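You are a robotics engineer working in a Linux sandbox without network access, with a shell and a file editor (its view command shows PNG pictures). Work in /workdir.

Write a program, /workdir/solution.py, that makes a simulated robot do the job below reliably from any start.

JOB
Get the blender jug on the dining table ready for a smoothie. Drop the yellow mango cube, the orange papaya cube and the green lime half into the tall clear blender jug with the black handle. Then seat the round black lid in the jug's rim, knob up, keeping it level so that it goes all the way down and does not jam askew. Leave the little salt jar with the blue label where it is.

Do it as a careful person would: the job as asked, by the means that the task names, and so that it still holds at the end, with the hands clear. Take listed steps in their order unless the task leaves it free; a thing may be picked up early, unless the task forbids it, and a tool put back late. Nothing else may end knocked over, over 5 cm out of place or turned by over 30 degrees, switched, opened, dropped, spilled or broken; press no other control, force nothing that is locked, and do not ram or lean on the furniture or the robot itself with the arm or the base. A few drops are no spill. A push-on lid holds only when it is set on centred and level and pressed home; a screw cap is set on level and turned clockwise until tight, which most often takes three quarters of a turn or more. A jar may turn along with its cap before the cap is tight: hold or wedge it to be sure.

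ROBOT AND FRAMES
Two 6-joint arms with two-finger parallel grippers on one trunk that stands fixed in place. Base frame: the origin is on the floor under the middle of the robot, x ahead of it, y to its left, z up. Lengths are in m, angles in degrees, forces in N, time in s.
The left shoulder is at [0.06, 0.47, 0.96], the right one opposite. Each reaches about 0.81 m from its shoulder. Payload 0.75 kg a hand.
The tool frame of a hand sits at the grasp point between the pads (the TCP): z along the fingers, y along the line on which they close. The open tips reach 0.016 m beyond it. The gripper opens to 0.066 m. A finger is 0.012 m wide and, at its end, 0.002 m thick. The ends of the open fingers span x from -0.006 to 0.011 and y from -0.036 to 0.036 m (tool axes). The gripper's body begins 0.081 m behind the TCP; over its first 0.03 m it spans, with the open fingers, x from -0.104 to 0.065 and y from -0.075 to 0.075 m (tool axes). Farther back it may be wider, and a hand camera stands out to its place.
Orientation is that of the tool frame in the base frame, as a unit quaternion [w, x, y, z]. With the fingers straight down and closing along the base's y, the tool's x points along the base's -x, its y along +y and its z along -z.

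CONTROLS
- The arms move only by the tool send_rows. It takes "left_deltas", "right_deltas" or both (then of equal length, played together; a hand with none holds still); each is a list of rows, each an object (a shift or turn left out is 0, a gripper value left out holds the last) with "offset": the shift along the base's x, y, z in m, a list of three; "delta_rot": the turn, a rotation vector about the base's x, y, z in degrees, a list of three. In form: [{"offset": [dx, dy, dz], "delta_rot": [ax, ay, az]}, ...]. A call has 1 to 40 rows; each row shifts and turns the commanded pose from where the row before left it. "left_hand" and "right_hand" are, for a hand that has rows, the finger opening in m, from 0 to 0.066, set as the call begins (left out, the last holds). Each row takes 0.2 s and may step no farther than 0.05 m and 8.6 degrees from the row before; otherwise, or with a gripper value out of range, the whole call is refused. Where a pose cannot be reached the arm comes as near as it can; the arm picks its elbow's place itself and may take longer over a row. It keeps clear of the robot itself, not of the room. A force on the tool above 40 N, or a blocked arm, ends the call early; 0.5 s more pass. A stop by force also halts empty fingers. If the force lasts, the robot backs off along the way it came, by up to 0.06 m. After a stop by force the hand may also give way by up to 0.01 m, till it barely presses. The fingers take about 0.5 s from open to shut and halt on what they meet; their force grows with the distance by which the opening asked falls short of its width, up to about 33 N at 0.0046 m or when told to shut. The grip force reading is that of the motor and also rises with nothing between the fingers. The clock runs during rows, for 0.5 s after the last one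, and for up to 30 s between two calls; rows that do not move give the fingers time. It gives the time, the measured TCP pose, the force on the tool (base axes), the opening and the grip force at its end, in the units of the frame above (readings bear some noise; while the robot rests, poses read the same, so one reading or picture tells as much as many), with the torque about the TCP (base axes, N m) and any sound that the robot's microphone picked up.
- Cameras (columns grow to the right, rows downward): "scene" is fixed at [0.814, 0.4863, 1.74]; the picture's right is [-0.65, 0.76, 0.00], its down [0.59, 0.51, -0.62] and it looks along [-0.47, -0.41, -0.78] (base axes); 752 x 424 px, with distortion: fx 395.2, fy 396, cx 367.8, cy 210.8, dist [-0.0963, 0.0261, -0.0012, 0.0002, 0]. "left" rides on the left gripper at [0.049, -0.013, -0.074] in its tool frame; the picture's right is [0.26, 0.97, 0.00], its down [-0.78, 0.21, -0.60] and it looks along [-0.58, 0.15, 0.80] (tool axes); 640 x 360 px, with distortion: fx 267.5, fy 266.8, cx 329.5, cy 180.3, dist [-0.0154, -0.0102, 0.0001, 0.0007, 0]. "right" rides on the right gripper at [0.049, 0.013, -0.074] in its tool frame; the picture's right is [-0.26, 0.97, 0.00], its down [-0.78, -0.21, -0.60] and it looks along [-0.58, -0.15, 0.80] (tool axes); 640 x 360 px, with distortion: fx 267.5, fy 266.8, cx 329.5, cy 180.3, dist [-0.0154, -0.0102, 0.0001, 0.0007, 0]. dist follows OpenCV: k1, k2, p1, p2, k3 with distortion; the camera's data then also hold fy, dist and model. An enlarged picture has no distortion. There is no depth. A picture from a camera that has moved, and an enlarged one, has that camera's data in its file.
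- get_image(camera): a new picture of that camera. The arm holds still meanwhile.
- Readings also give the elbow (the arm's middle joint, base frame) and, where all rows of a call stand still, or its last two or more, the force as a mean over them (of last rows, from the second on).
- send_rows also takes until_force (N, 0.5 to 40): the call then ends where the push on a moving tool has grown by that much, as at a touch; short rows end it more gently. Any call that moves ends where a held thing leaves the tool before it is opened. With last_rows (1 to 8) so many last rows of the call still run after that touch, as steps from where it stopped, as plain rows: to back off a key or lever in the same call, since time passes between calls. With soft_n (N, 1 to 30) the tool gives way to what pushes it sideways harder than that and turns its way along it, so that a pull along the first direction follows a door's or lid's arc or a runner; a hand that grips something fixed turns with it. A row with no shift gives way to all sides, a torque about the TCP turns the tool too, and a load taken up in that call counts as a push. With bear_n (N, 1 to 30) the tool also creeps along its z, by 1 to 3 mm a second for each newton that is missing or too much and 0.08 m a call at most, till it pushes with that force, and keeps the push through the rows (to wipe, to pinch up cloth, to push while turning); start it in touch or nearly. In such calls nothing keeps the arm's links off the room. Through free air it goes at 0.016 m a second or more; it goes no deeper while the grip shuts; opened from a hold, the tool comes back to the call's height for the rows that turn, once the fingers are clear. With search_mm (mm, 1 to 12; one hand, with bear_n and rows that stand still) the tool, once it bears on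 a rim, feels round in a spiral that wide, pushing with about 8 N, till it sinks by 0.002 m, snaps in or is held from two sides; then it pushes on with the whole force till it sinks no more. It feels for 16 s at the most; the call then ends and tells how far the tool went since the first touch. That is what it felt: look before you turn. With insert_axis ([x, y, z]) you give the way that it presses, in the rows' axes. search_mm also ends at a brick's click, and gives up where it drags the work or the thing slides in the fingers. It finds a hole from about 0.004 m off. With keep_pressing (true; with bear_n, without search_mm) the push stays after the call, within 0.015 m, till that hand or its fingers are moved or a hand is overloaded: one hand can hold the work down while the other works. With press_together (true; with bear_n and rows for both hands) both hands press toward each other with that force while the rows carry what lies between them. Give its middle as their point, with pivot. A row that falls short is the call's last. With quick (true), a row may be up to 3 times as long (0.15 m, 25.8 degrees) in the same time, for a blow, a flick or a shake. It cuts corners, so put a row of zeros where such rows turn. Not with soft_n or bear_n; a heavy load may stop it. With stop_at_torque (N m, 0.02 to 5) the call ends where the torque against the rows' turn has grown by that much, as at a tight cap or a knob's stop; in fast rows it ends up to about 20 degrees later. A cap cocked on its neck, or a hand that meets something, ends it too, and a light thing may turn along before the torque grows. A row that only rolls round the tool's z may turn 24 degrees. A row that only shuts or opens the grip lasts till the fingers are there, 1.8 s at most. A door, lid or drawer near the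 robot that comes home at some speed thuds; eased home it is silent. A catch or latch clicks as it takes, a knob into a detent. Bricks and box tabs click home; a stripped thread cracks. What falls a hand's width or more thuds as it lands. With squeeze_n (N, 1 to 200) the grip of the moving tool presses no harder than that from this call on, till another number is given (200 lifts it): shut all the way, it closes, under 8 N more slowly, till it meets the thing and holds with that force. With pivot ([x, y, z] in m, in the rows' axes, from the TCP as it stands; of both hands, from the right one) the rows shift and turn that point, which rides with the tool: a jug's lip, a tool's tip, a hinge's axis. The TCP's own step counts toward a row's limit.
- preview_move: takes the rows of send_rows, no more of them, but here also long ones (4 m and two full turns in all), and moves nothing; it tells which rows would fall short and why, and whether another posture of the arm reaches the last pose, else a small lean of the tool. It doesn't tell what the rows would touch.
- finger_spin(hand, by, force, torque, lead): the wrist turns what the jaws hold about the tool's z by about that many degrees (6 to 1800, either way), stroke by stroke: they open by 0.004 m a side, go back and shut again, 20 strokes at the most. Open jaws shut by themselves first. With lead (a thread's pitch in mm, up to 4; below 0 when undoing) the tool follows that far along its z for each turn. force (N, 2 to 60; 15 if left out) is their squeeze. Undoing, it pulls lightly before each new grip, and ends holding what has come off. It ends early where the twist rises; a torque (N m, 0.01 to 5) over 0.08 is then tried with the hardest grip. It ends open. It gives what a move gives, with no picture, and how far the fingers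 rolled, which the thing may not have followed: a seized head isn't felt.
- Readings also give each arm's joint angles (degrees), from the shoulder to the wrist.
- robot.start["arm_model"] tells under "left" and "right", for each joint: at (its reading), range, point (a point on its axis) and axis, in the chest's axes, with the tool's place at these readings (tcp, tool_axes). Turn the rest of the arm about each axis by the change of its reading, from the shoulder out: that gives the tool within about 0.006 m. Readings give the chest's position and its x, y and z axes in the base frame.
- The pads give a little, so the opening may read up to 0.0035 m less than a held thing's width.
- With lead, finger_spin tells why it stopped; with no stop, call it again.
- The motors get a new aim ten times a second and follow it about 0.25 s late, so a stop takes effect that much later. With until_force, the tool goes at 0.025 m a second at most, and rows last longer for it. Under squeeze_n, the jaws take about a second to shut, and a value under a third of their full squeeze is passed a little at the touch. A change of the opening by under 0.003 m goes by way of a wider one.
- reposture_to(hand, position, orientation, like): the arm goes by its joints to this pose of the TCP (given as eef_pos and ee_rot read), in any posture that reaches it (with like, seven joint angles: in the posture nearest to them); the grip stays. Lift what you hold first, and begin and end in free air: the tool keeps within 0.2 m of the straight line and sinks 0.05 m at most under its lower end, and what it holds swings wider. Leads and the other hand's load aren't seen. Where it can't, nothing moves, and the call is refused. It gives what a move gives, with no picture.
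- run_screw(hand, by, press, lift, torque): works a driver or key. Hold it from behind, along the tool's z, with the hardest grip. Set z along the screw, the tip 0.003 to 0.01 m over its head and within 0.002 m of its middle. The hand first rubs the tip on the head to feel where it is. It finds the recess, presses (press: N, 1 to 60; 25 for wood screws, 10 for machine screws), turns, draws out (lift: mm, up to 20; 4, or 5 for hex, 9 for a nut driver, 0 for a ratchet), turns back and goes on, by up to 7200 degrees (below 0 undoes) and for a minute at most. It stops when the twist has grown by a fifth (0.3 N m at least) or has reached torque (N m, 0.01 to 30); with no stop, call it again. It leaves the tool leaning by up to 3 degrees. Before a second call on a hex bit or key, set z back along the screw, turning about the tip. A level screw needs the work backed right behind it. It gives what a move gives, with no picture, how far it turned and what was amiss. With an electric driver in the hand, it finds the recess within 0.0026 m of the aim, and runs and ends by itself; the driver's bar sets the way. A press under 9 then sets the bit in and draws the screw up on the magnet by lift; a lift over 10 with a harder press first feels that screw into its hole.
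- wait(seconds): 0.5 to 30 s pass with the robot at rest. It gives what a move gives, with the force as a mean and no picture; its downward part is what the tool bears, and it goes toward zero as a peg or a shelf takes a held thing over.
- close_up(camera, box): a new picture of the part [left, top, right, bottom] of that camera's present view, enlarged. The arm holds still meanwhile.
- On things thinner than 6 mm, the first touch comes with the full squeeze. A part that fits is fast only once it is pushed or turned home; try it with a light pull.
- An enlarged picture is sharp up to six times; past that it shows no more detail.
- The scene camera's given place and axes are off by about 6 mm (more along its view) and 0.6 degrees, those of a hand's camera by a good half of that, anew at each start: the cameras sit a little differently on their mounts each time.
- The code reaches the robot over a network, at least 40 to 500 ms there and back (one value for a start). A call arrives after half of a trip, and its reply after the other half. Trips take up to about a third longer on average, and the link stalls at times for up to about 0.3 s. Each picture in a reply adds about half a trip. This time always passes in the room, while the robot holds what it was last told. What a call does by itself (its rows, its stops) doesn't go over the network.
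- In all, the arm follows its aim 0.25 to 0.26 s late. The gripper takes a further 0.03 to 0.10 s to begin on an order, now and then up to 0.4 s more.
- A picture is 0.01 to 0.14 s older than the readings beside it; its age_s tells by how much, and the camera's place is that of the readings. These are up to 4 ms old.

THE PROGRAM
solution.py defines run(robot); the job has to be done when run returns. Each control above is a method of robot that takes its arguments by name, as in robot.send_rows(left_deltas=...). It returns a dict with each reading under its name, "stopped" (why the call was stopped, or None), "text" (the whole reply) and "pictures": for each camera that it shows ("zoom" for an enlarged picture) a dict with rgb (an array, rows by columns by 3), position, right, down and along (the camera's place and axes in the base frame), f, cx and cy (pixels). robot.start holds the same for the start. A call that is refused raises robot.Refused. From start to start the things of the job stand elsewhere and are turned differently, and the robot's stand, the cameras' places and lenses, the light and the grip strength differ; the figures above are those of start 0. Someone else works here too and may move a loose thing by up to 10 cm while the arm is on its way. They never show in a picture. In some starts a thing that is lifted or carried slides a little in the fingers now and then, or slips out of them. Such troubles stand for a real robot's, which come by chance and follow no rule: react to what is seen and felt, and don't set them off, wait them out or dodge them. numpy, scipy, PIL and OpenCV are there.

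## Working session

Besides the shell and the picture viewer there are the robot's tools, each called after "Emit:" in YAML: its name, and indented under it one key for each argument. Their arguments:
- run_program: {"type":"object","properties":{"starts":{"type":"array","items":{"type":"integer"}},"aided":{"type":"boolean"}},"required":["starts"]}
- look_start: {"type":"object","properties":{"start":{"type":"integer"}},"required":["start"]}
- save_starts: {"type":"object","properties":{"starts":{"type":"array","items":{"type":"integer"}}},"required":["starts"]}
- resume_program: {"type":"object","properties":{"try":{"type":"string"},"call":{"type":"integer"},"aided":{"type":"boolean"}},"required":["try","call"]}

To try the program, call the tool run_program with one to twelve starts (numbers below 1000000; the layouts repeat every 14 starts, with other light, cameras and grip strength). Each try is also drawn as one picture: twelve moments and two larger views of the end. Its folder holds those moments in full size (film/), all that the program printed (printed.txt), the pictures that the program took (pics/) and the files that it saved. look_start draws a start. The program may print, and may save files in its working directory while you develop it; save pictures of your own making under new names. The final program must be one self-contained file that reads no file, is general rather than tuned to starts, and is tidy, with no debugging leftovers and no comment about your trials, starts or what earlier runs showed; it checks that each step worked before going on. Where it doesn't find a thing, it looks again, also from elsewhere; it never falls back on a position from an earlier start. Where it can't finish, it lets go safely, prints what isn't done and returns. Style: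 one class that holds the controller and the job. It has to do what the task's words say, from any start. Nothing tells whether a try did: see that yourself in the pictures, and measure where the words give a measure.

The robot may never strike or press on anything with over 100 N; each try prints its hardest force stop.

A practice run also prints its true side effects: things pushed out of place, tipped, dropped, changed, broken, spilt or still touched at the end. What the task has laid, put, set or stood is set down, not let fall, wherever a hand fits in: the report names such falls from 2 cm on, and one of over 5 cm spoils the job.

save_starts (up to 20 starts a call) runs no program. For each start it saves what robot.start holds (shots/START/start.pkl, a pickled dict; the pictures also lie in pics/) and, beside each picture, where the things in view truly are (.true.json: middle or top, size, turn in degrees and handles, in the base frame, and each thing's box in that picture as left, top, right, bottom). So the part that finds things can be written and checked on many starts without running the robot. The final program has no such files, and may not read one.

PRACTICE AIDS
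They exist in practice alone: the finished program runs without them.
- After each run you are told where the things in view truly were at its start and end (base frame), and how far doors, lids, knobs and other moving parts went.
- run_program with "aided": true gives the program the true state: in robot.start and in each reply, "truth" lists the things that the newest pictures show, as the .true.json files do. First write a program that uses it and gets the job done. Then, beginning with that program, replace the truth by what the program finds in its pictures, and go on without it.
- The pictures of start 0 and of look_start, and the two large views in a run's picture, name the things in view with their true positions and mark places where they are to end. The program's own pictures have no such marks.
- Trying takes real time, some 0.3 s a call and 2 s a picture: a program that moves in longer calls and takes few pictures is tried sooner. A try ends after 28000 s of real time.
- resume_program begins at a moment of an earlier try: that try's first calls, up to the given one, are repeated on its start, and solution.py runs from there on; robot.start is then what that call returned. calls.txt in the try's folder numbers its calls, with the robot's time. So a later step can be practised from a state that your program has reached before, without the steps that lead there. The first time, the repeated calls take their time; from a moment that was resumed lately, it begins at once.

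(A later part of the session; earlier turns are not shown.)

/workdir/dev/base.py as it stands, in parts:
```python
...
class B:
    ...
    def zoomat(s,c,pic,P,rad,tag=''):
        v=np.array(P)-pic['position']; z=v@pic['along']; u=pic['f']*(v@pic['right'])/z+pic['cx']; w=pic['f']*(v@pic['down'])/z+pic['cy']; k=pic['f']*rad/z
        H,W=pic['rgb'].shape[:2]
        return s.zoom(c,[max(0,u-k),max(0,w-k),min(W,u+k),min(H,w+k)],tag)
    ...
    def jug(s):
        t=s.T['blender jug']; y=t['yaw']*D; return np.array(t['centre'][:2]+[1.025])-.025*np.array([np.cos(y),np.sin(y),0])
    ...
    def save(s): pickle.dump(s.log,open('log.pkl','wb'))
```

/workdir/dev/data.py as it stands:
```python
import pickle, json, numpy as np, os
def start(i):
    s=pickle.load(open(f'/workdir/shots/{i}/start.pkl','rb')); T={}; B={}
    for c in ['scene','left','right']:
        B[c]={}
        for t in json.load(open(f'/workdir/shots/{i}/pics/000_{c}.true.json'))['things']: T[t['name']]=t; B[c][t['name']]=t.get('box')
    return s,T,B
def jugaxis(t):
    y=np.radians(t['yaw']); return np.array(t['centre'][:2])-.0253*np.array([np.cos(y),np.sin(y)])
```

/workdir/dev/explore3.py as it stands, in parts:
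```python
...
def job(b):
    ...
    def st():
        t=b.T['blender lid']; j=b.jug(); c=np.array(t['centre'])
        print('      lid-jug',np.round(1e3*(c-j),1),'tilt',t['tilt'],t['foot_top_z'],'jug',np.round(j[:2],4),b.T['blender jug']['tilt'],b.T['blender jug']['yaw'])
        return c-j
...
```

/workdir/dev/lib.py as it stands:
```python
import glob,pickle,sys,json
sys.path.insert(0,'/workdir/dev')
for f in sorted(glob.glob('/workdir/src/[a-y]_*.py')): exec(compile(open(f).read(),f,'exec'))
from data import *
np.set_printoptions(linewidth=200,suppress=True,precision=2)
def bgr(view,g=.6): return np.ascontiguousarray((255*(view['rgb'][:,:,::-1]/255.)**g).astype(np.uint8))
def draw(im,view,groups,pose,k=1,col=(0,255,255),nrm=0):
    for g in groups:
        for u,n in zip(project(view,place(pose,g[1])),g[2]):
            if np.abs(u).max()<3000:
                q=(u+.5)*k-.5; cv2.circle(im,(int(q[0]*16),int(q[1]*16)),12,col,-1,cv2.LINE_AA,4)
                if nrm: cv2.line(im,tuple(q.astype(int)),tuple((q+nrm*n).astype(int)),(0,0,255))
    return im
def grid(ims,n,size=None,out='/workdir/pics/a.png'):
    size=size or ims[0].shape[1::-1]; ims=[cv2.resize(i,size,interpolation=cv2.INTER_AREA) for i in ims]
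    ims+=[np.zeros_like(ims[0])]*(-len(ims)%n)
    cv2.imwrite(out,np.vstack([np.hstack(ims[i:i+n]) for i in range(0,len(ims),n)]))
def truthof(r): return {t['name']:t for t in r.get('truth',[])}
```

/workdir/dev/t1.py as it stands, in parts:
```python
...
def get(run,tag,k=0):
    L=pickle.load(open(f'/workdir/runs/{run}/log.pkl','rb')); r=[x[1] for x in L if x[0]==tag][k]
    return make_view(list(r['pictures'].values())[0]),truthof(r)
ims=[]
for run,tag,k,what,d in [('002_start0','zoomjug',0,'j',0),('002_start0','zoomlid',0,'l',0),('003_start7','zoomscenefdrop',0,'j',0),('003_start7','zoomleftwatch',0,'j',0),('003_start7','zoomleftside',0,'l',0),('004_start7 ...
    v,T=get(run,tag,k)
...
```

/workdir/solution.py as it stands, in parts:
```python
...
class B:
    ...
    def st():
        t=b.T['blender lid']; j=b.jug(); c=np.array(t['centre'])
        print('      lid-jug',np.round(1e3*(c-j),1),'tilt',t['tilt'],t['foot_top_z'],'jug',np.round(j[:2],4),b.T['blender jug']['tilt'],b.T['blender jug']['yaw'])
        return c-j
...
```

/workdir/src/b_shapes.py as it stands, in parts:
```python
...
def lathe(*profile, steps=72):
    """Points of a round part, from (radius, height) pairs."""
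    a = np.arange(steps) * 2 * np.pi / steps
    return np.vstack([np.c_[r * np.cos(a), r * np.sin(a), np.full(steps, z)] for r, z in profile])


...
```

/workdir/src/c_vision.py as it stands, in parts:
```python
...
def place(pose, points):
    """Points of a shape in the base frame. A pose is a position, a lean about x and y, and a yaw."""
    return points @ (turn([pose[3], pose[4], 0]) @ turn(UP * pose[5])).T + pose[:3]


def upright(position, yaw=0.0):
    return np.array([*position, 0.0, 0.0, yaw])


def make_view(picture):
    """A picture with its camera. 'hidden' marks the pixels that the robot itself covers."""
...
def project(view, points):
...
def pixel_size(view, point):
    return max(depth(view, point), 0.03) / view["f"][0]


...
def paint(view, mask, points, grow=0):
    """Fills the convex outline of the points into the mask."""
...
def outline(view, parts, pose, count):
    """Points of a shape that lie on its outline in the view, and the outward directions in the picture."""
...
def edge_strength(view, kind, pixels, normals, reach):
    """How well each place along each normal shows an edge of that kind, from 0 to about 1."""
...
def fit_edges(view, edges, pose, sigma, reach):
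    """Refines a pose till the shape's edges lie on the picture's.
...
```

View /workdir/pics/a.png

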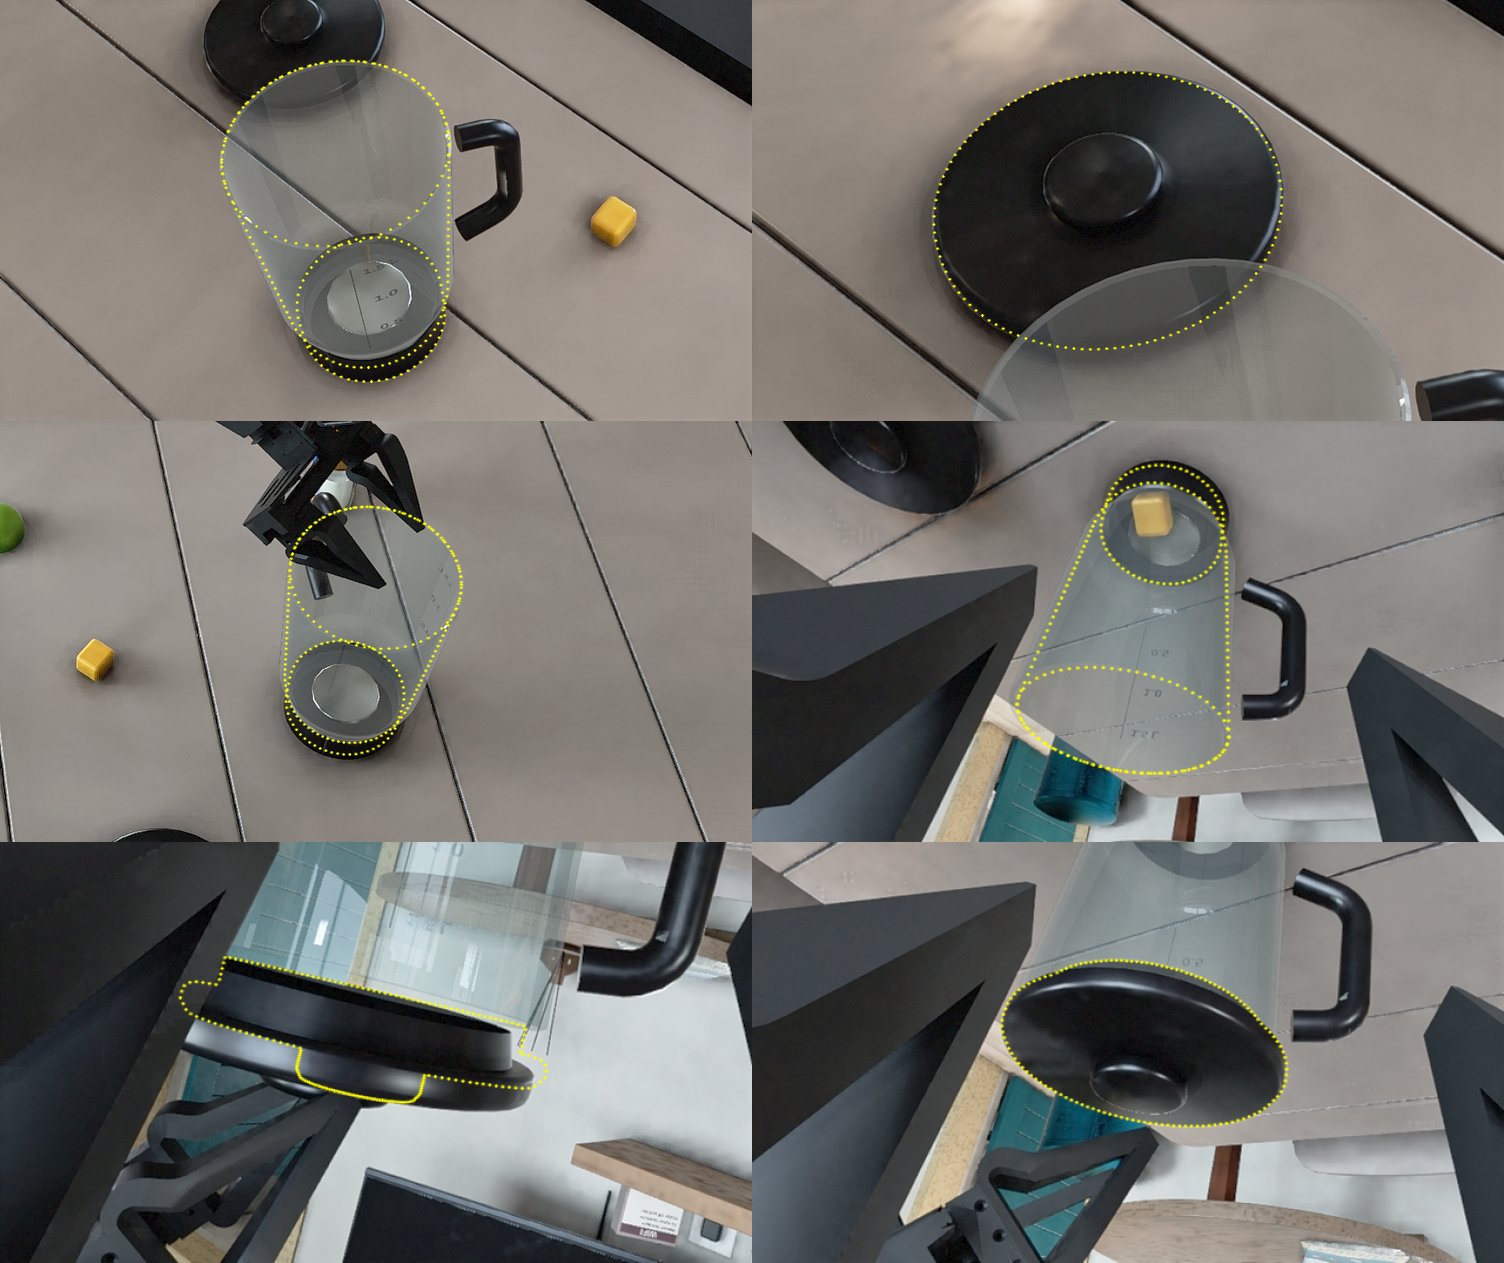

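```bash
cd /workdir; cat > dev/explore4.py <<'EOF'
def run(robot):
    b=B(robot); sc=b.st['pictures']['scene']; Z=np.array([0,0,1.])
    b.zoomat('scene',sc,b.jug()-.1*Z,.15,'jug')
    b.zoomat('scene',sc,b.T['blender lid']['centre'],.09,'lid')
    b.save()
EOF
cat dev/base.py dev/explore4.py > solution.py
```

```text
(no output)
```

Emit:
run_program:
  starts: [1,3,6,10,13,24,27,35,42,43,48,60]
  aided: true

```text
start 1: the program ran to its end; ended at 1 s after 2 calls; force stops 0; side effects: none; picture: runs/008_start1/film.png
truly, at the start (base frame, m): mango chunk middle [0.431, 0.205, 0.831], turned 87.0 degrees; blender jug middle [0.434, 0.058, 0.923], turned -176.0 degrees; papaya chunk middle [0.509, 0.204, 0.831], turned -169.0 degrees; lime half middle [0.389, 0.386, 0.833], turned -8.0 degrees; blender lid middle [0.428, -0.214, 0.839], turned -120.0 degrees
truly, at the end (base frame, m): mango chunk middle [0.431, 0.205, 0.831], turned 87.0 degrees; blender jug middle [0.434, 0.058, 0.923], turned -176.0 degrees; papaya chunk middle [0.509, 0.204, 0.831], turned -169.0 degrees; lime half middle [0.389, 0.386, 0.833], turned -8.0 degrees; blender lid middle [0.428, -0.214, 0.839], turned -120.0 degrees

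start 3: the program ran to its end; ended at 0 s after 2 calls; force stops 0; side effects: none; picture: runs/008_start3/film.png
truly, at the start (base frame, m): mango chunk middle [0.452, 0.163, 0.831], turned 110.0 degrees; blender jug middle [0.528, -0.008, 0.923], turned 129.0 degrees; papaya chunk middle [0.557, 0.324, 0.831], turned 177.0 degrees; lime half middle [0.37, 0.401, 0.833], turned -126.0 degrees; blender lid middle [0.488, -0.231, 0.839], turned -95.0 degrees
truly, at the end (base frame, m): mango chunk middle [0.452, 0.163, 0.831], turned 110.0 degrees; blender jug middle [0.528, -0.008, 0.923], turned 129.0 degrees; papaya chunk middle [0.557, 0.324, 0.831], turned 177.0 degrees; lime half middle [0.37, 0.401, 0.833], turned -126.0 degrees; blender lid middle [0.488, -0.231, 0.839], turned -95.0 degrees

start 6: the program ran to its end; ended at 0 s after 2 calls; force stops 0; side effects: none; picture: runs/008_start6/film.png
truly, at the start (base frame, m): mango chunk middle [0.31, 0.143, 0.831], turned -41.0 degrees; blender jug middle [0.52, -0.019, 0.923], turned -177.0 degrees; papaya chunk middle [0.412, 0.126, 0.831], turned 134.0 degrees; lime half middle [0.3, 0.236, 0.833], turned -86.0 degrees; blender lid middle [0.505, -0.218, 0.839], turned 40.0 degrees
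truly, at the end (base frame, m): mango chunk middle [0.31, 0.143, 0.831], turned -41.0 degrees; blender jug middle [0.52, -0.019, 0.923], turned -177.0 degrees; papaya chunk middle [0.412, 0.126, 0.831], turned 134.0 degrees; lime half middle [0.3, 0.236, 0.833], turned -86.0 degrees; blender lid middle [0.505, -0.218, 0.839], turned 40.0 degrees

start 10: the program ran to its end; ended at 1 s after 2 calls; force stops 0; side effects: none; picture: runs/008_start10/film.png
truly, at the start (base frame, m): mango chunk middle [0.403, 0.243, 0.831], turned -27.0 degrees; blender jug middle [0.566, 0.046, 0.923], turned -5.0 degrees; papaya chunk middle [0.49, 0.255, 0.831], turned -48.0 degrees; lime half middle [0.318, 0.364, 0.833], turned -7.0 degrees; blender lid middle [0.359, -0.081, 0.839], turned 101.0 degrees
truly, at the end (base frame, m): mango chunk middle [0.403, 0.243, 0.831], turned -27.0 degrees; blender jug middle [0.566, 0.046, 0.923], turned -5.0 degrees; papaya chunk middle [0.49, 0.255, 0.831], turned -48.0 degrees; lime half middle [0.318, 0.364, 0.833], turned -7.0 degrees; blender lid middle [0.359, -0.081, 0.839], turned 101.0 degrees

start 13: the program ran to its end; ended at 1 s after 2 calls; force stops 0; side effects: none; picture: runs/008_start13/film.png
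truly, at the start (base frame, m): mango chunk middle [0.37, 0.374, 0.831], turned -138.0 degrees; blender jug middle [0.616, 0.07, 0.923], turned -39.0 degrees; papaya chunk middle [0.636, 0.36, 0.831], turned -100.0 degrees; lime half middle [0.295, 0.409, 0.833], turned -143.0 degrees; blender lid middle [0.382, -0.204, 0.839], turned -30.0 degrees
truly, at the end (base frame, m): mango chunk middle [0.37, 0.374, 0.831], turned -138.0 degrees; blender jug middle [0.616, 0.07, 0.923], turned -39.0 degrees; papaya chunk middle [0.636, 0.36, 0.831], turned -100.0 degrees; lime half middle [0.295, 0.409, 0.833], turned -143.0 degrees; blender lid middle [0.382, -0.204, 0.839], turned -30.0 degrees

start 24: the program ran to its end; ended at 0 s after 2 calls; force stops 0; side effects: none; picture: runs/008_start24/film.png
truly, at the start (base frame, m): mango chunk middle [0.403, 0.243, 0.831], turned -27.0 degrees; blender jug middle [0.566, 0.046, 0.923], turned -5.0 degrees; papaya chunk middle [0.49, 0.255, 0.831], turned -48.0 degrees; lime half middle [0.318, 0.364, 0.833], turned -7.0 degrees; blender lid middle [0.359, -0.081, 0.839], turned 101.0 degrees
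truly, at the end (base frame, m): mango chunk middle [0.403, 0.243, 0.831], turned -27.0 degrees; blender jug middle [0.566, 0.046, 0.923], turned -5.0 degrees; papaya chunk middle [0.49, 0.255, 0.831], turned -48.0 degrees; lime half middle [0.318, 0.364, 0.833], turned -7.0 degrees; blender lid middle [0.359, -0.081, 0.839], turned 101.0 degrees

start 27: the program ran to its end; ended at 1 s after 2 calls; force stops 0; side effects: none; picture: runs/008_start27/film.png
truly, at the start (base frame, m): mango chunk middle [0.37, 0.374, 0.831], turned -138.0 degrees; blender jug middle [0.616, 0.07, 0.923], turned -39.0 degrees; papaya chunk middle [0.636, 0.36, 0.831], turned -100.0 degrees; lime half middle [0.295, 0.409, 0.833], turned -143.0 degrees; blender lid middle [0.382, -0.204, 0.839], turned -30.0 degrees
truly, at the end (base frame, m): mango chunk middle [0.37, 0.374, 0.831], turned -138.0 degrees; blender jug middle [0.616, 0.07, 0.923], turned -39.0 degrees; papaya chunk middle [0.636, 0.36, 0.831], turned -100.0 degrees; lime half middle [0.295, 0.409, 0.833], turned -143.0 degrees; blender lid middle [0.382, -0.204, 0.839], turned -30.0 degrees

start 35: the program ran to its end; ended at 1 s after 2 calls; force stops 0; side effects: none; picture: runs/008_start35/film.png
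truly, at the start (base frame, m): mango chunk middle [0.387, 0.042, 0.831], turned -136.0 degrees; blender jug middle [0.595, -0.005, 0.923], turned 98.0 degrees; papaya chunk middle [0.606, 0.314, 0.831], turned -27.0 degrees; lime half middle [0.295, 0.272, 0.833], turned -129.0 degrees; blender lid middle [0.406, -0.207, 0.839], turned 79.0 degrees
truly, at the end (base frame, m): mango chunk middle [0.387, 0.042, 0.831], turned -136.0 degrees; blender jug middle [0.595, -0.005, 0.923], turned 98.0 degrees; papaya chunk middle [0.606, 0.314, 0.831], turned -27.0 degrees; lime half middle [0.295, 0.272, 0.833], turned -129.0 degrees; blender lid middle [0.406, -0.207, 0.839], turned 79.0 degrees

start 42: the program ran to its end; ended at 1 s after 2 calls; force stops 0; side effects: none; picture: runs/008_start42/film.png
truly, at the start (base frame, m): mango chunk middle [0.358, 0.138, 0.831], turned 4.0 degrees; blender jug middle [0.504, 0.065, 0.923], turned 151.0 degrees; papaya chunk middle [0.594, 0.301, 0.831], turned 77.0 degrees; lime half middle [0.313, 0.333, 0.833], turned 150.0 degrees; blender lid middle [0.39, -0.173, 0.839], turned -135.0 degrees
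truly, at the end (base frame, m): mango chunk middle [0.358, 0.138, 0.831], turned 4.0 degrees; blender jug middle [0.504, 0.065, 0.923], turned 151.0 degrees; papaya chunk middle [0.594, 0.301, 0.831], turned 77.0 degrees; lime half middle [0.313, 0.333, 0.833], turned 150.0 degrees; blender lid middle [0.39, -0.173, 0.839], turned -135.0 degrees

start 43: the program ran to its end; ended at 0 s after 2 calls; force stops 0; side effects: none; picture: runs/008_start43/film.png
truly, at the start (base frame, m): mango chunk middle [0.431, 0.205, 0.831], turned 87.0 degrees; blender jug middle [0.434, 0.058, 0.923], turned -176.0 degrees; papaya chunk middle [0.509, 0.204, 0.831], turned -169.0 degrees; lime half middle [0.389, 0.386, 0.833], turned -8.0 degrees; blender lid middle [0.428, -0.214, 0.839], turned -120.0 degrees
truly, at the end (base frame, m): mango chunk middle [0.431, 0.205, 0.831], turned 87.0 degrees; blender jug middle [0.434, 0.058, 0.923], turned -176.0 degrees; papaya chunk middle [0.509, 0.204, 0.831], turned -169.0 degrees; lime half middle [0.389, 0.386, 0.833], turned -8.0 degrees; blender lid middle [0.428, -0.214, 0.839], turned -120.0 degrees

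start 48: the program ran to its end; ended at 1 s after 2 calls; force stops 0; side effects: none; picture: runs/008_start48/film.png
truly, at the start (base frame, m): mango chunk middle [0.31, 0.143, 0.831], turned -41.0 degrees; blender jug middle [0.52, -0.019, 0.923], turned -177.0 degrees; papaya chunk middle [0.412, 0.126, 0.831], turned 134.0 degrees; lime half middle [0.3, 0.236, 0.833], turned -86.0 degrees; blender lid middle [0.505, -0.218, 0.839], turned 40.0 degrees
truly, at the end (base frame, m): mango chunk middle [0.31, 0.143, 0.831], turned -41.0 degrees; blender jug middle [0.52, -0.019, 0.923], turned -177.0 degrees; papaya chunk middle [0.412, 0.126, 0.831], turned 134.0 degrees; lime half middle [0.3, 0.236, 0.833], turned -86.0 degrees; blender lid middle [0.505, -0.218, 0.839], turned 40.0 degrees

start 60: the program ran to its end; ended at 0 s after 2 calls; force stops 0; side effects: none; picture: runs/008_start60/film.png
truly, at the start (base frame, m): mango chunk middle [0.367, 0.245, 0.831], turned -83.0 degrees; blender jug middle [0.459, 0.043, 0.923], turned 94.0 degrees; papaya chunk middle [0.618, 0.351, 0.831], turned 164.0 degrees; lime half middle [0.349, 0.414, 0.833], turned -69.0 degrees; blender lid middle [0.421, -0.262, 0.839], turned -4.0 degrees
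truly, at the end (base frame, m): mango chunk middle [0.367, 0.245, 0.831], turned -83.0 degrees; blender jug middle [0.459, 0.043, 0.923], turned 94.0 degrees; papaya chunk middle [0.618, 0.351, 0.831], turned 164.0 degrees; lime half middle [0.349, 0.414, 0.833], turned -69.0 degrees; blender lid middle [0.421, -0.262, 0.839], turned -4.0 degrees
```

```bash
cd /workdir/dev; cat > calib_shape.py <<'EOF'
from lib import *
import lib
from scipy.optimize import least_squares
from scipy.sparse import lil_matrix
what=sys.argv[1]
def load(run,tag):
    L=pickle.load(open(f'{run}/log.pkl','rb')); r=[x[1] for x in L if x[0]==tag][0]
    return make_view(list(r['pictures'].values())[0]),truthof(r)
runs=sorted(glob.glob('/workdir/runs/008_*'))
if what=='jug':
    V=[load(r,'zoomscenejug') for r in runs]+[load('/workdir/runs/002_start0','zoomjug'),load('/workdir/runs/003_start7','zoomleftwatch')]
    P0=[upright([*jugaxis(T['blender jug']),.82]) for v,T in V]
    s0=np.array([.052,.051,.025,.051,.057,.045,.0675,.205,.0665]); ssig=np.array([5,5,5,5,5,10,5,.3,5])*1e-3
    def shape(s): return [('black',[lathe((s[0],0),(s[1],s[2]))],60),('glass',[lathe((s[3],s[2]),(s[4],s[5]),(s[6],s[7]))],160),('glass',[lathe((s[8],s[7]))],60)]
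else:
    V=[load(r,'zoomscenelid') for r in runs]+[load('/workdir/runs/002_start0','zoomlid'),load('/workdir/runs/004_start7','zoomleftend')]
    P0=[upright([*T['blender lid']['centre'][:2],T['blender lid']['foot_top_z'][0]]) for v,T in V]
    s0=np.array([.0615,.012,.070,.072,.0145,.019,.069,.022]); ssig=np.array([2,.3,2,3,1,1,2,1])*1e-3
    def shape(s): return [('black',[lathe((s[0],0),(s[0],s[1])),lathe((s[2],s[1]),(s[3],s[4]),(s[3],s[5]),(s[6],s[7]),(.025,.027))],160)]
def edges(v,s): return lambda p:[(k,*outline(v,parts,p,n)) for k,parts,n in shape(s)]
s=s0.copy(); P=[]
for (v,T),p0 in zip(V,P0):
    best=None; ps=pixel_size(v,p0[:3])
    for a in np.arange(-3,4)*.009:
      for b in np.arange(-3,4)*.009:
        p=p0.copy(); p[:3]+=v['axes'][:,0]*a+v['axes'][:,1]*b
        p,C,su=fit_edges(v,edges(v,s),p,[.02,.02,.02,.02,.02,.01],int(.007/ps)); sc=sum(x[1] for x in su)
        if best is None or sc>best[0]: best=(sc,p)
    P.append(best[1])
def sd(v,parts,p,pts):
    d=[]
    for part in parts:
        h=cv2.convexHull(project(v,place(p,part)).astype(np.float32)); d.append([cv2.pointPolygonTest(h,(float(a),float(b)),True) for a,b in pts])
    return np.max(d,0)
for it,span in enumerate([6,4,3,3]):
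    OBS=[]
    for (v,T),p in zip(V,P):
        o=[]
        for k,pts,n in edges(v,s)(p):
            px=project(v,place(p,pts)); st=edge_strength(v,k,px,n,span); b,m,a=st[:,:-2],st[:,1:-1],st[:,2:]
            i=np.argmax(m*(m>=b)*(m>a),1); r=np.arange(len(i)); off=i+1-span+((a-b)/np.maximum(2*(2*m-a-b),1e-6))[r,i]
            ok=(m[r,i]>.3)&(np.abs(off)<span); o.append((px+off[:,None]*n)[ok])
        OBS.append(o)
    ns=len(s)
    def res(x,idx=False):
        s=x[:ns]*1e-3; out=[(s-s0)/ssig*.5]; own=[np.full(ns,-1)]; sh=shape(s)
        for i,((v,T),o) in enumerate(zip(V,OBS)):
            p=np.r_[x[ns+5*i:ns+5*i+5]*1e-3,0]; scene=v['origin'][2]>1.5
            rr=[sd(v,g[1],p,pts)*.5 for g,pts in zip(sh,o)]
            rr=[np.sign(a)*np.sqrt(np.log1p((a/.3)**2))*.3 for a in rr]
            rr+=[((p-P0[i])[:3]@v['axes'])/[.012,.012,.008]*.5,(p-P0[i])[3:5]/((.5 if scene else 3)*DEG)*.5]
            rr=np.concatenate(rr); out.append(rr); own.append(np.full(len(rr),i))
        return np.concatenate(own) if idx else np.concatenate(out)
    x0=np.r_[s,np.concatenate([p[:5] for p in P])]*1e3; own=res(x0,True)
    def jac(x):
        r0=res(x); J=np.zeros((len(r0),len(x)))
        for k in range(ns): d=x.copy(); d[k]+=.02; J[:,k]=(res(d)-r0)/.02
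        for k in range(5):
            d=x.copy(); d[ns+k::5]+=.02; c=(res(d)-r0)/.02
            for i in range(len(V)): J[own==i,ns+5*i+k]=c[own==i]
        return J
    r=least_squares(res,x0,jac,max_nfev=12); s=r.x[:ns]*1e-3; P=[np.r_[a*1e-3,0] for a in r.x[ns:].reshape(-1,5)]
    print(s*1e3,r.cost)
ims=[]
for (v,T),p,p0 in zip(V,P,P0):
    p2,C,su=fit_edges(v,edges(v,s),p,[.02,.02,.02,.02,.02,.01],5)
    print((p-p0)[:3]@v['axes']*1e3,p[3:5]/DEG,su,(p2-p)[:3]*1e3); im=bgr(v); c=project(v,p[:3]+UP*(.1 if what=='jug' else .02)); x=int(np.clip(c[0]-190,0,im.shape[1]-380))
    ims.append(draw(im,v,edges(v,s)(p),p)[:,x:x+380])
grid(ims[:8],4,(380,421))
EOF
time python3 calib_shape.py lid; time python3 calib_shape.py jug
```

```text
[60.37 12.03 70.86 71.7  15.95 20.55 70.48 22.23] 80.48159169659182
[60.25 11.9  70.7  71.75 16.74 20.49 70.73 22.33] 68.51378343920783
[60.22 11.88 70.68 71.79 16.98 20.6  70.97 22.23] 56.99319010888974
[60.2  11.9  70.68 71.79 17.04 20.66 71.02 22.23] 55.95145877026653
[ -0.83  -6.33 -29.22] [-1.16 -0.06] [(160, 141)] [-1.21 -1.59 -2.85]
[ -5.3    6.83 -26.27] [-0.21 -0.94] [(160, 146)] [ 0.94 -0.46  1.47]
[  5.43  16.75 -22.42] [-0.13 -0.82] [(167, 127)] [-0.12 -0.16 -0.14]
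[ 0.6   3.02 -4.34] [0.25 0.43] [(160, 90)] [0.94 0.42 0.46]
[-17.54  -3.38 -29.81] [-0.38 -0.07] [(160, 160)] [-0.03  0.05  0.08]
[  6.88   5.82 -16.07] [-0.81  0.53] [(160, 133)] [-0.77 -1.01 -1.75]
[  6.31   0.78 -28.78] [ 0.02 -1.13] [(160, 119)] [ 0.75 -0.31  1.27]
[  8.34   4.14 -25.88] [-0.   -0.44] [(160, 120)] [ 0.33 -0.5   0.69]
[ -2.04  -5.74 -25.75] [-0.37  0.03] [(160, 160)] [-0.25 -0.73 -0.98]
[-16.04  -1.78 -29.26] [-0.52 -0.35] [(160, 130)] [-0.01 -0.06 -0.07]
[  2.68  -9.89 -22.44] [-0.65  0.01] [(163, 149)] [-0.16 -0.39 -0.37]
[  3.86  -6.04 -18.15] [-0.17 -0.16] [(160, 137)] [ 0.09 -0.22  0.6 ]
[  4.72  -9.28 -30.73] [-0.06  0.3 ] [(160, 136)] [-0.18 -0.31 -0.4 ]
[ 7.07 -3.26 -7.18] [ 2.39 -1.41] [(170, 157)] [-0.01 -0.    0.  ]
[ 50.45  50.33  31.51  50.33  60.49  56.89  68.55 204.59  68.4 ] 175.01497172661445
[ 50.33  50.29  32.06  50.51  60.63  57.41  68.8  204.46  68.6 ] 128.50529181785166
[ 50.32  50.34  32.2   50.61  60.7   57.47  68.95 204.35  68.73] 110.9787375912872
[ 50.32  50.34  32.21  50.62  60.7   57.45  68.96 204.34  68.72] 110.75091361356678
[ -2.1   -6.88 -13.39] [ 0.44 -0.11] [(60, 50), (160, 154), (60, 56)] [-0.12 -0.01 -0.27]
[-6.23  8.53 -8.89] [-0.74 -1.03] [(60, 50), (160, 139), (60, 54)] [-0.07  0.06 -0.22]
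[-0.98 12.61 -8.25] [-0.24 -0.62] [(60, 43), (160, 160), (60, 57)] [ 0.07 -0.09  0.06]
[-0.72  4.49 -6.85] [ 0.39 -0.75] [(60, 44), (160, 145), (60, 55)] [0.67 0.02 0.96]
[-12.19  -3.3  -10.37] [0.09 0.26] [(60, 45), (160, 146), (60, 54)] [ 0.14 -0.23 -0.4 ]
[  7.14   5.1  -11.69] [ 0.93 -0.58] [(60, 52), (160, 156), (60, 55)] [-0.25 -0.11 -0.65]
[  3.03   1.37 -10.98] [-0.23 -0.9 ] [(60, 52), (160, 151), (60, 55)] [ 0.13  0.14 -0.05]
[  5.71   8.26 -17.98] [-0.65 -0.62] [(60, 56), (160, 147), (60, 52)] [ 0.27 -0.75  0.53]
[-8.44 -6.22  3.42] [ 0.17 -0.31] [(60, 51), (160, 156), (60, 56)] [-0.17 -0.49 -0.99]
[-20.58  -0.8   -8.54] [ 0.09 -0.66] [(60, 49), (160, 157), (60, 56)] [ 0.01 -0.08 -0.13]
[-3.8  -6.49 -3.64] [-0.04 -0.36] [(60, 58), (160, 143), (60, 57)] [-0.02 -0.2  -0.16]
[ 3.72  2.74 -1.89] [-1.12 -0.34] [(60, 57), (160, 156), (60, 44)] [ 0.25 -0.79  1.38]
[  1.61  -9.67 -10.47] [ 0.46 -0.  ] [(60, 52), (160, 158), (60, 55)] [-0.02 -0.05 -0.03]
[15.46 -1.98 -5.47] [ 2.77 -1.01] [(60, 57), (160, 147), (60, 55)] [ 0.09 -0.01 -0.  ]
real	0m11.401s
user	0m14.352s
sys	0m0.212s

real	0m13.612s
user	0m18.157s
sys	0m0.104s
```

View /workdir/pics/a.png

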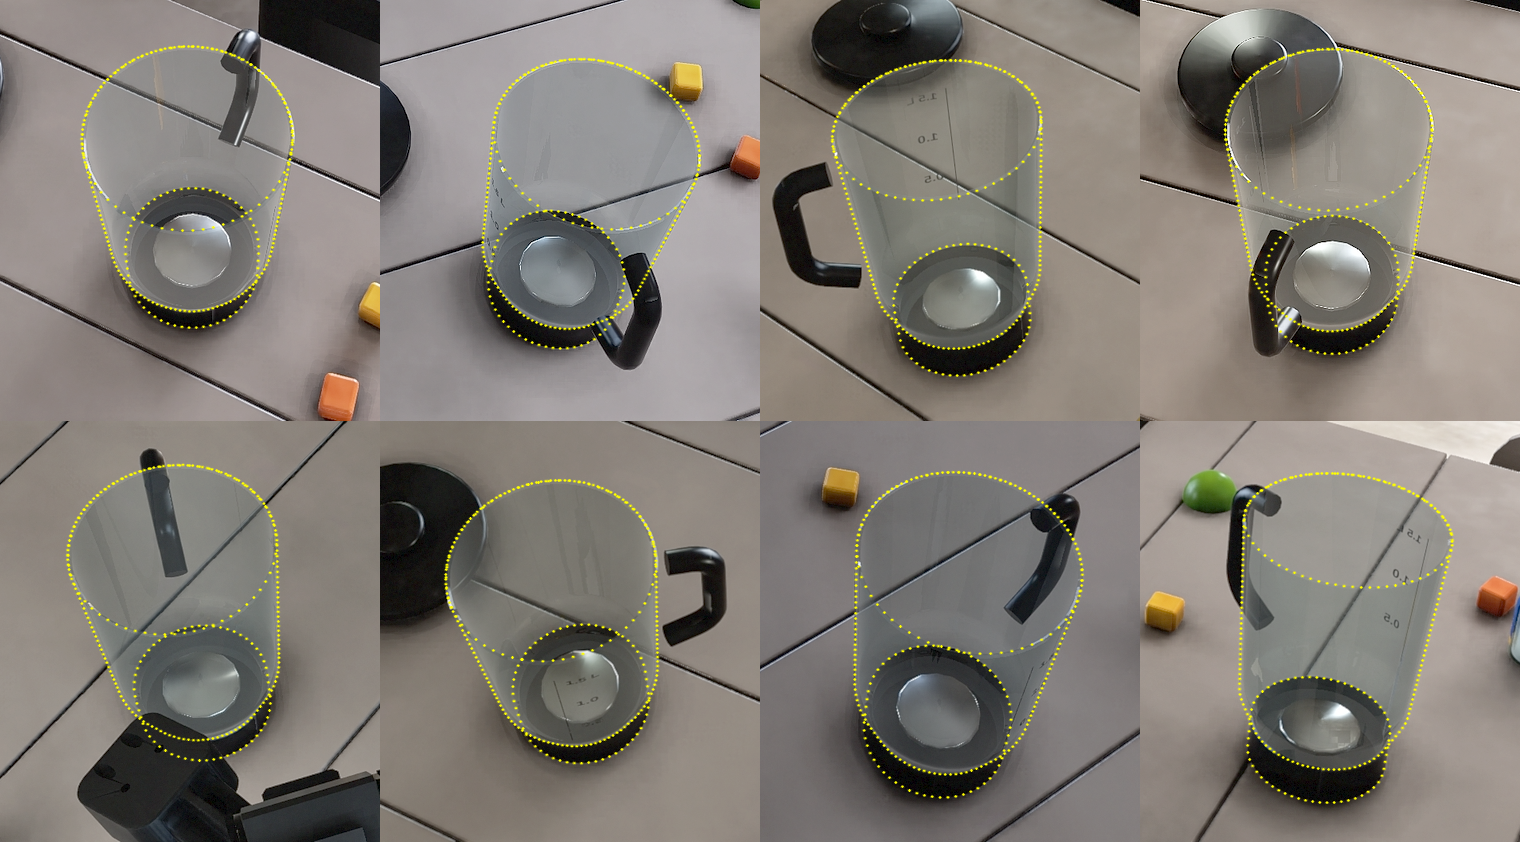

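```bash
cd /workdir/dev; sed -i 's/s0=np.array(\[.052,.051,.025,.051,.057,.045,.0675,.205,.0665\])/s0=np.array([.0506,.0506,.0324,.051,.0611,.0578,.0694,.2055,.0692])/; s/s0=np.array(\[.0615,.012,.070,.072,.0145,.019,.069,.022\])/s0=np.array([.0615,.012,.0722,.0734,.017,.021,.0725,.0227])/' calib_shape.py; python3 calib_shape.py lid | cut -c1-70; python3 calib_shape.py jug | cut -c1-70
python3 - <<'EOF'
from lib import *
L=pickle.load(open('/workdir/runs/003_start7/log.pkl','rb'))
ims=[]
LID=[lathe((0.0615, 0.0), (0.0615, .012)),lathe((0.0722, .012), (.0734, 0.015), (.0734, 0.021), (0.0725, 0.0227), (0.025, 0.027)),lathe((0.025, 0.027), (0.025, 0.036), (0.023, 0.039))]
for tag in ('zoomleftside','zoomleftbelow'):
    r=[x[1] for x in L if x[0]==tag][0]; v=make_view(r['pictures']['zoom']); t=truthof(r)['blender lid']; p0=upright([*t['centre'][:2],t['foot_top_z'][0]])
    paint(v,v['hidden'],np.zeros((0,3))); cv2.fillConvexPoly(v['hidden'],np.array([[0,0],[330,0],[90,420],[0,420]] if 'side' in tag else [[0,0],[300,0],[40,420],[0,420]])*85//100,1)
    E=lambda p:[('black',*outline(v,LID,p,160))]; best=None
    for a in np.arange(-3,4)*.007:
      for b in np.arange(-4,5)*.005:
        p=p0.copy(); p[:3]+=v['axes'][:,0]*a+v['axes'][:,1]*b
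        p,C,s=fit_edges(v,E,p,[.02,.02,.005,.04,.04,.01],12); sc=s[0][1]
        if best is None or sc>best[0]: best=(sc,p)
    p=best[1]; print(best[0],(p-p0)*1e3); im=cv2.resize(bgr(v),None,fx=2,fy=2,interpolation=cv2.INTER_CUBIC); ims.append(draw(im,v,E(p),p,2)[130:600,250:1000])
grid(ims,2)
EOF
```

```text
[60.89 12.17 71.69 72.78 17.42 21.25 72.02 22.88] 66.05607922640675
[60.87 12.16 71.65 72.79 17.59 21.18 72.04 22.84] 51.88470114927272
[60.86 12.15 71.63 72.78 17.65 21.2  72.04 22.81] 42.492777503093066
[60.86 12.16 71.63 72.78 17.66 21.2  72.04 22.81] 42.32852997817823
[ -4.49  -4.94 -11.89] [-1.19  0.05] [(160, 141)] [-0.97 -1.28 -2.28]
[-4.78  9.81 -8.38] [ 0.21 -0.87] [(160, 143)] [ 1.02 -0.47  1.65]
[ 1.8  16.86 -5.45] [-0.09 -0.85] [(167, 128)] [-0.02 -0.03 -0.01]
[-0.27  5.26  8.49] [-0.08  1.03] [(160, 89)] [-1.44 -0.62 -1.71]
[-14.87  -4.44 -12.52] [-0.3  -0.05] [(160, 160)] [-0.02  0.04  0.06]
[2.94 7.12 0.11] [-0.7   0.53] [(160, 133)] [-0.8  -1.06 -1.86]
[  4.98   4.72 -14.68] [ 0.03 -1.14] [(160, 119)] [ 0.95 -0.39  1.61]
[  8.3    8.44 -12.07] [-0.04 -0.46] [(160, 121)] [ 0.47 -0.74  0.99]
[-6.17 -6.67 -3.6 ] [-0.33  0.02] [(160, 160)] [-0.15 -0.43 -0.58]
[-20.59  -0.28 -13.41] [-0.44 -0.36] [(160, 131)] [-0.01 -0.06 -0.06]
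[-2.7  -7.36 -7.5 ] [-0.58 -0.02] [(164, 150)] [-0.17 -0.42 -0.4 ]
[ 3.24 -1.66 -3.69] [-0.22 -0.19] [(160, 137)] [ 0.08 -0.22  0.63]
[  1.54  -9.45 -13.94] [-0.08  0.21] [(160, 136)] [0.02 0.05 0.06]
[ 6.63 -3.62 -2.44] [ 2.42 -1.36] [(170, 155)] [-0.03  0.02  0.02]
[ 50.29  50.38  32.25  50.51  60.72  57.96  68.88 204.83  68.67] 162.8
[ 50.27  50.39  32.27  50.49  60.71  57.95  68.87 204.84  68.65] 128.1
[ 50.23  50.4   32.46  50.59  60.75  58.    68.95 204.73  68.73] 111.3
[ 50.22  50.4   32.5   50.6   60.75  58.04  68.96 204.74  68.72] 111.0
[ -2.1   -6.62 -12.89] [ 0.45 -0.11] [(60, 50), (160, 155), (60, 57)] 
[-6.2   8.78 -8.57] [-0.72 -1.03] [(60, 49), (160, 140), (60, 54)] [-0
[-1.01 12.88 -7.76] [-0.25 -0.6 ] [(60, 36), (160, 160), (60, 57)] [ 0
[-0.72  4.79 -6.42] [ 0.39 -0.74] [(60, 44), (160, 146), (60, 55)] [0.
[-12.22  -3.12  -9.81] [0.1  0.26] [(60, 46), (160, 146), (60, 54)] [ 
[  7.13   5.33 -11.28] [ 0.93 -0.58] [(60, 53), (160, 156), (60, 55)] 
[  3.06   1.67 -10.68] [-0.22 -0.89] [(60, 52), (160, 151), (60, 55)] 
[  5.76   8.59 -17.55] [-0.64 -0.61] [(60, 56), (160, 148), (60, 54)] 
[-8.46 -6.    3.93] [ 0.17 -0.31] [(60, 51), (160, 157), (60, 56)] [-0
[-20.61  -0.55  -8.11] [ 0.09 -0.66] [(60, 49), (160, 157), (60, 56)] 
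[-3.85 -6.17 -3.24] [-0.04 -0.36] [(60, 58), (160, 145), (60, 57)] [-0
[4.37 3.49 7.04] [-0.32 -0.04] [(60, 57), (160, 143), (60, 54)] [-0.09
[  1.59  -9.43 -10.05] [ 0.45 -0.  ] [(60, 52), (160, 157), (60, 56)] 
[15.58 -2.3  -5.2 ] [ 2.8  -1.04] [(60, 55), (160, 148), (60, 55)] [ 0
123 [  4.9  -13.08  -2.75  46.43  -4.55  -0.08]
116 [-11.21 -12.07  -6.54  38.36 -17.16   0.15]
```

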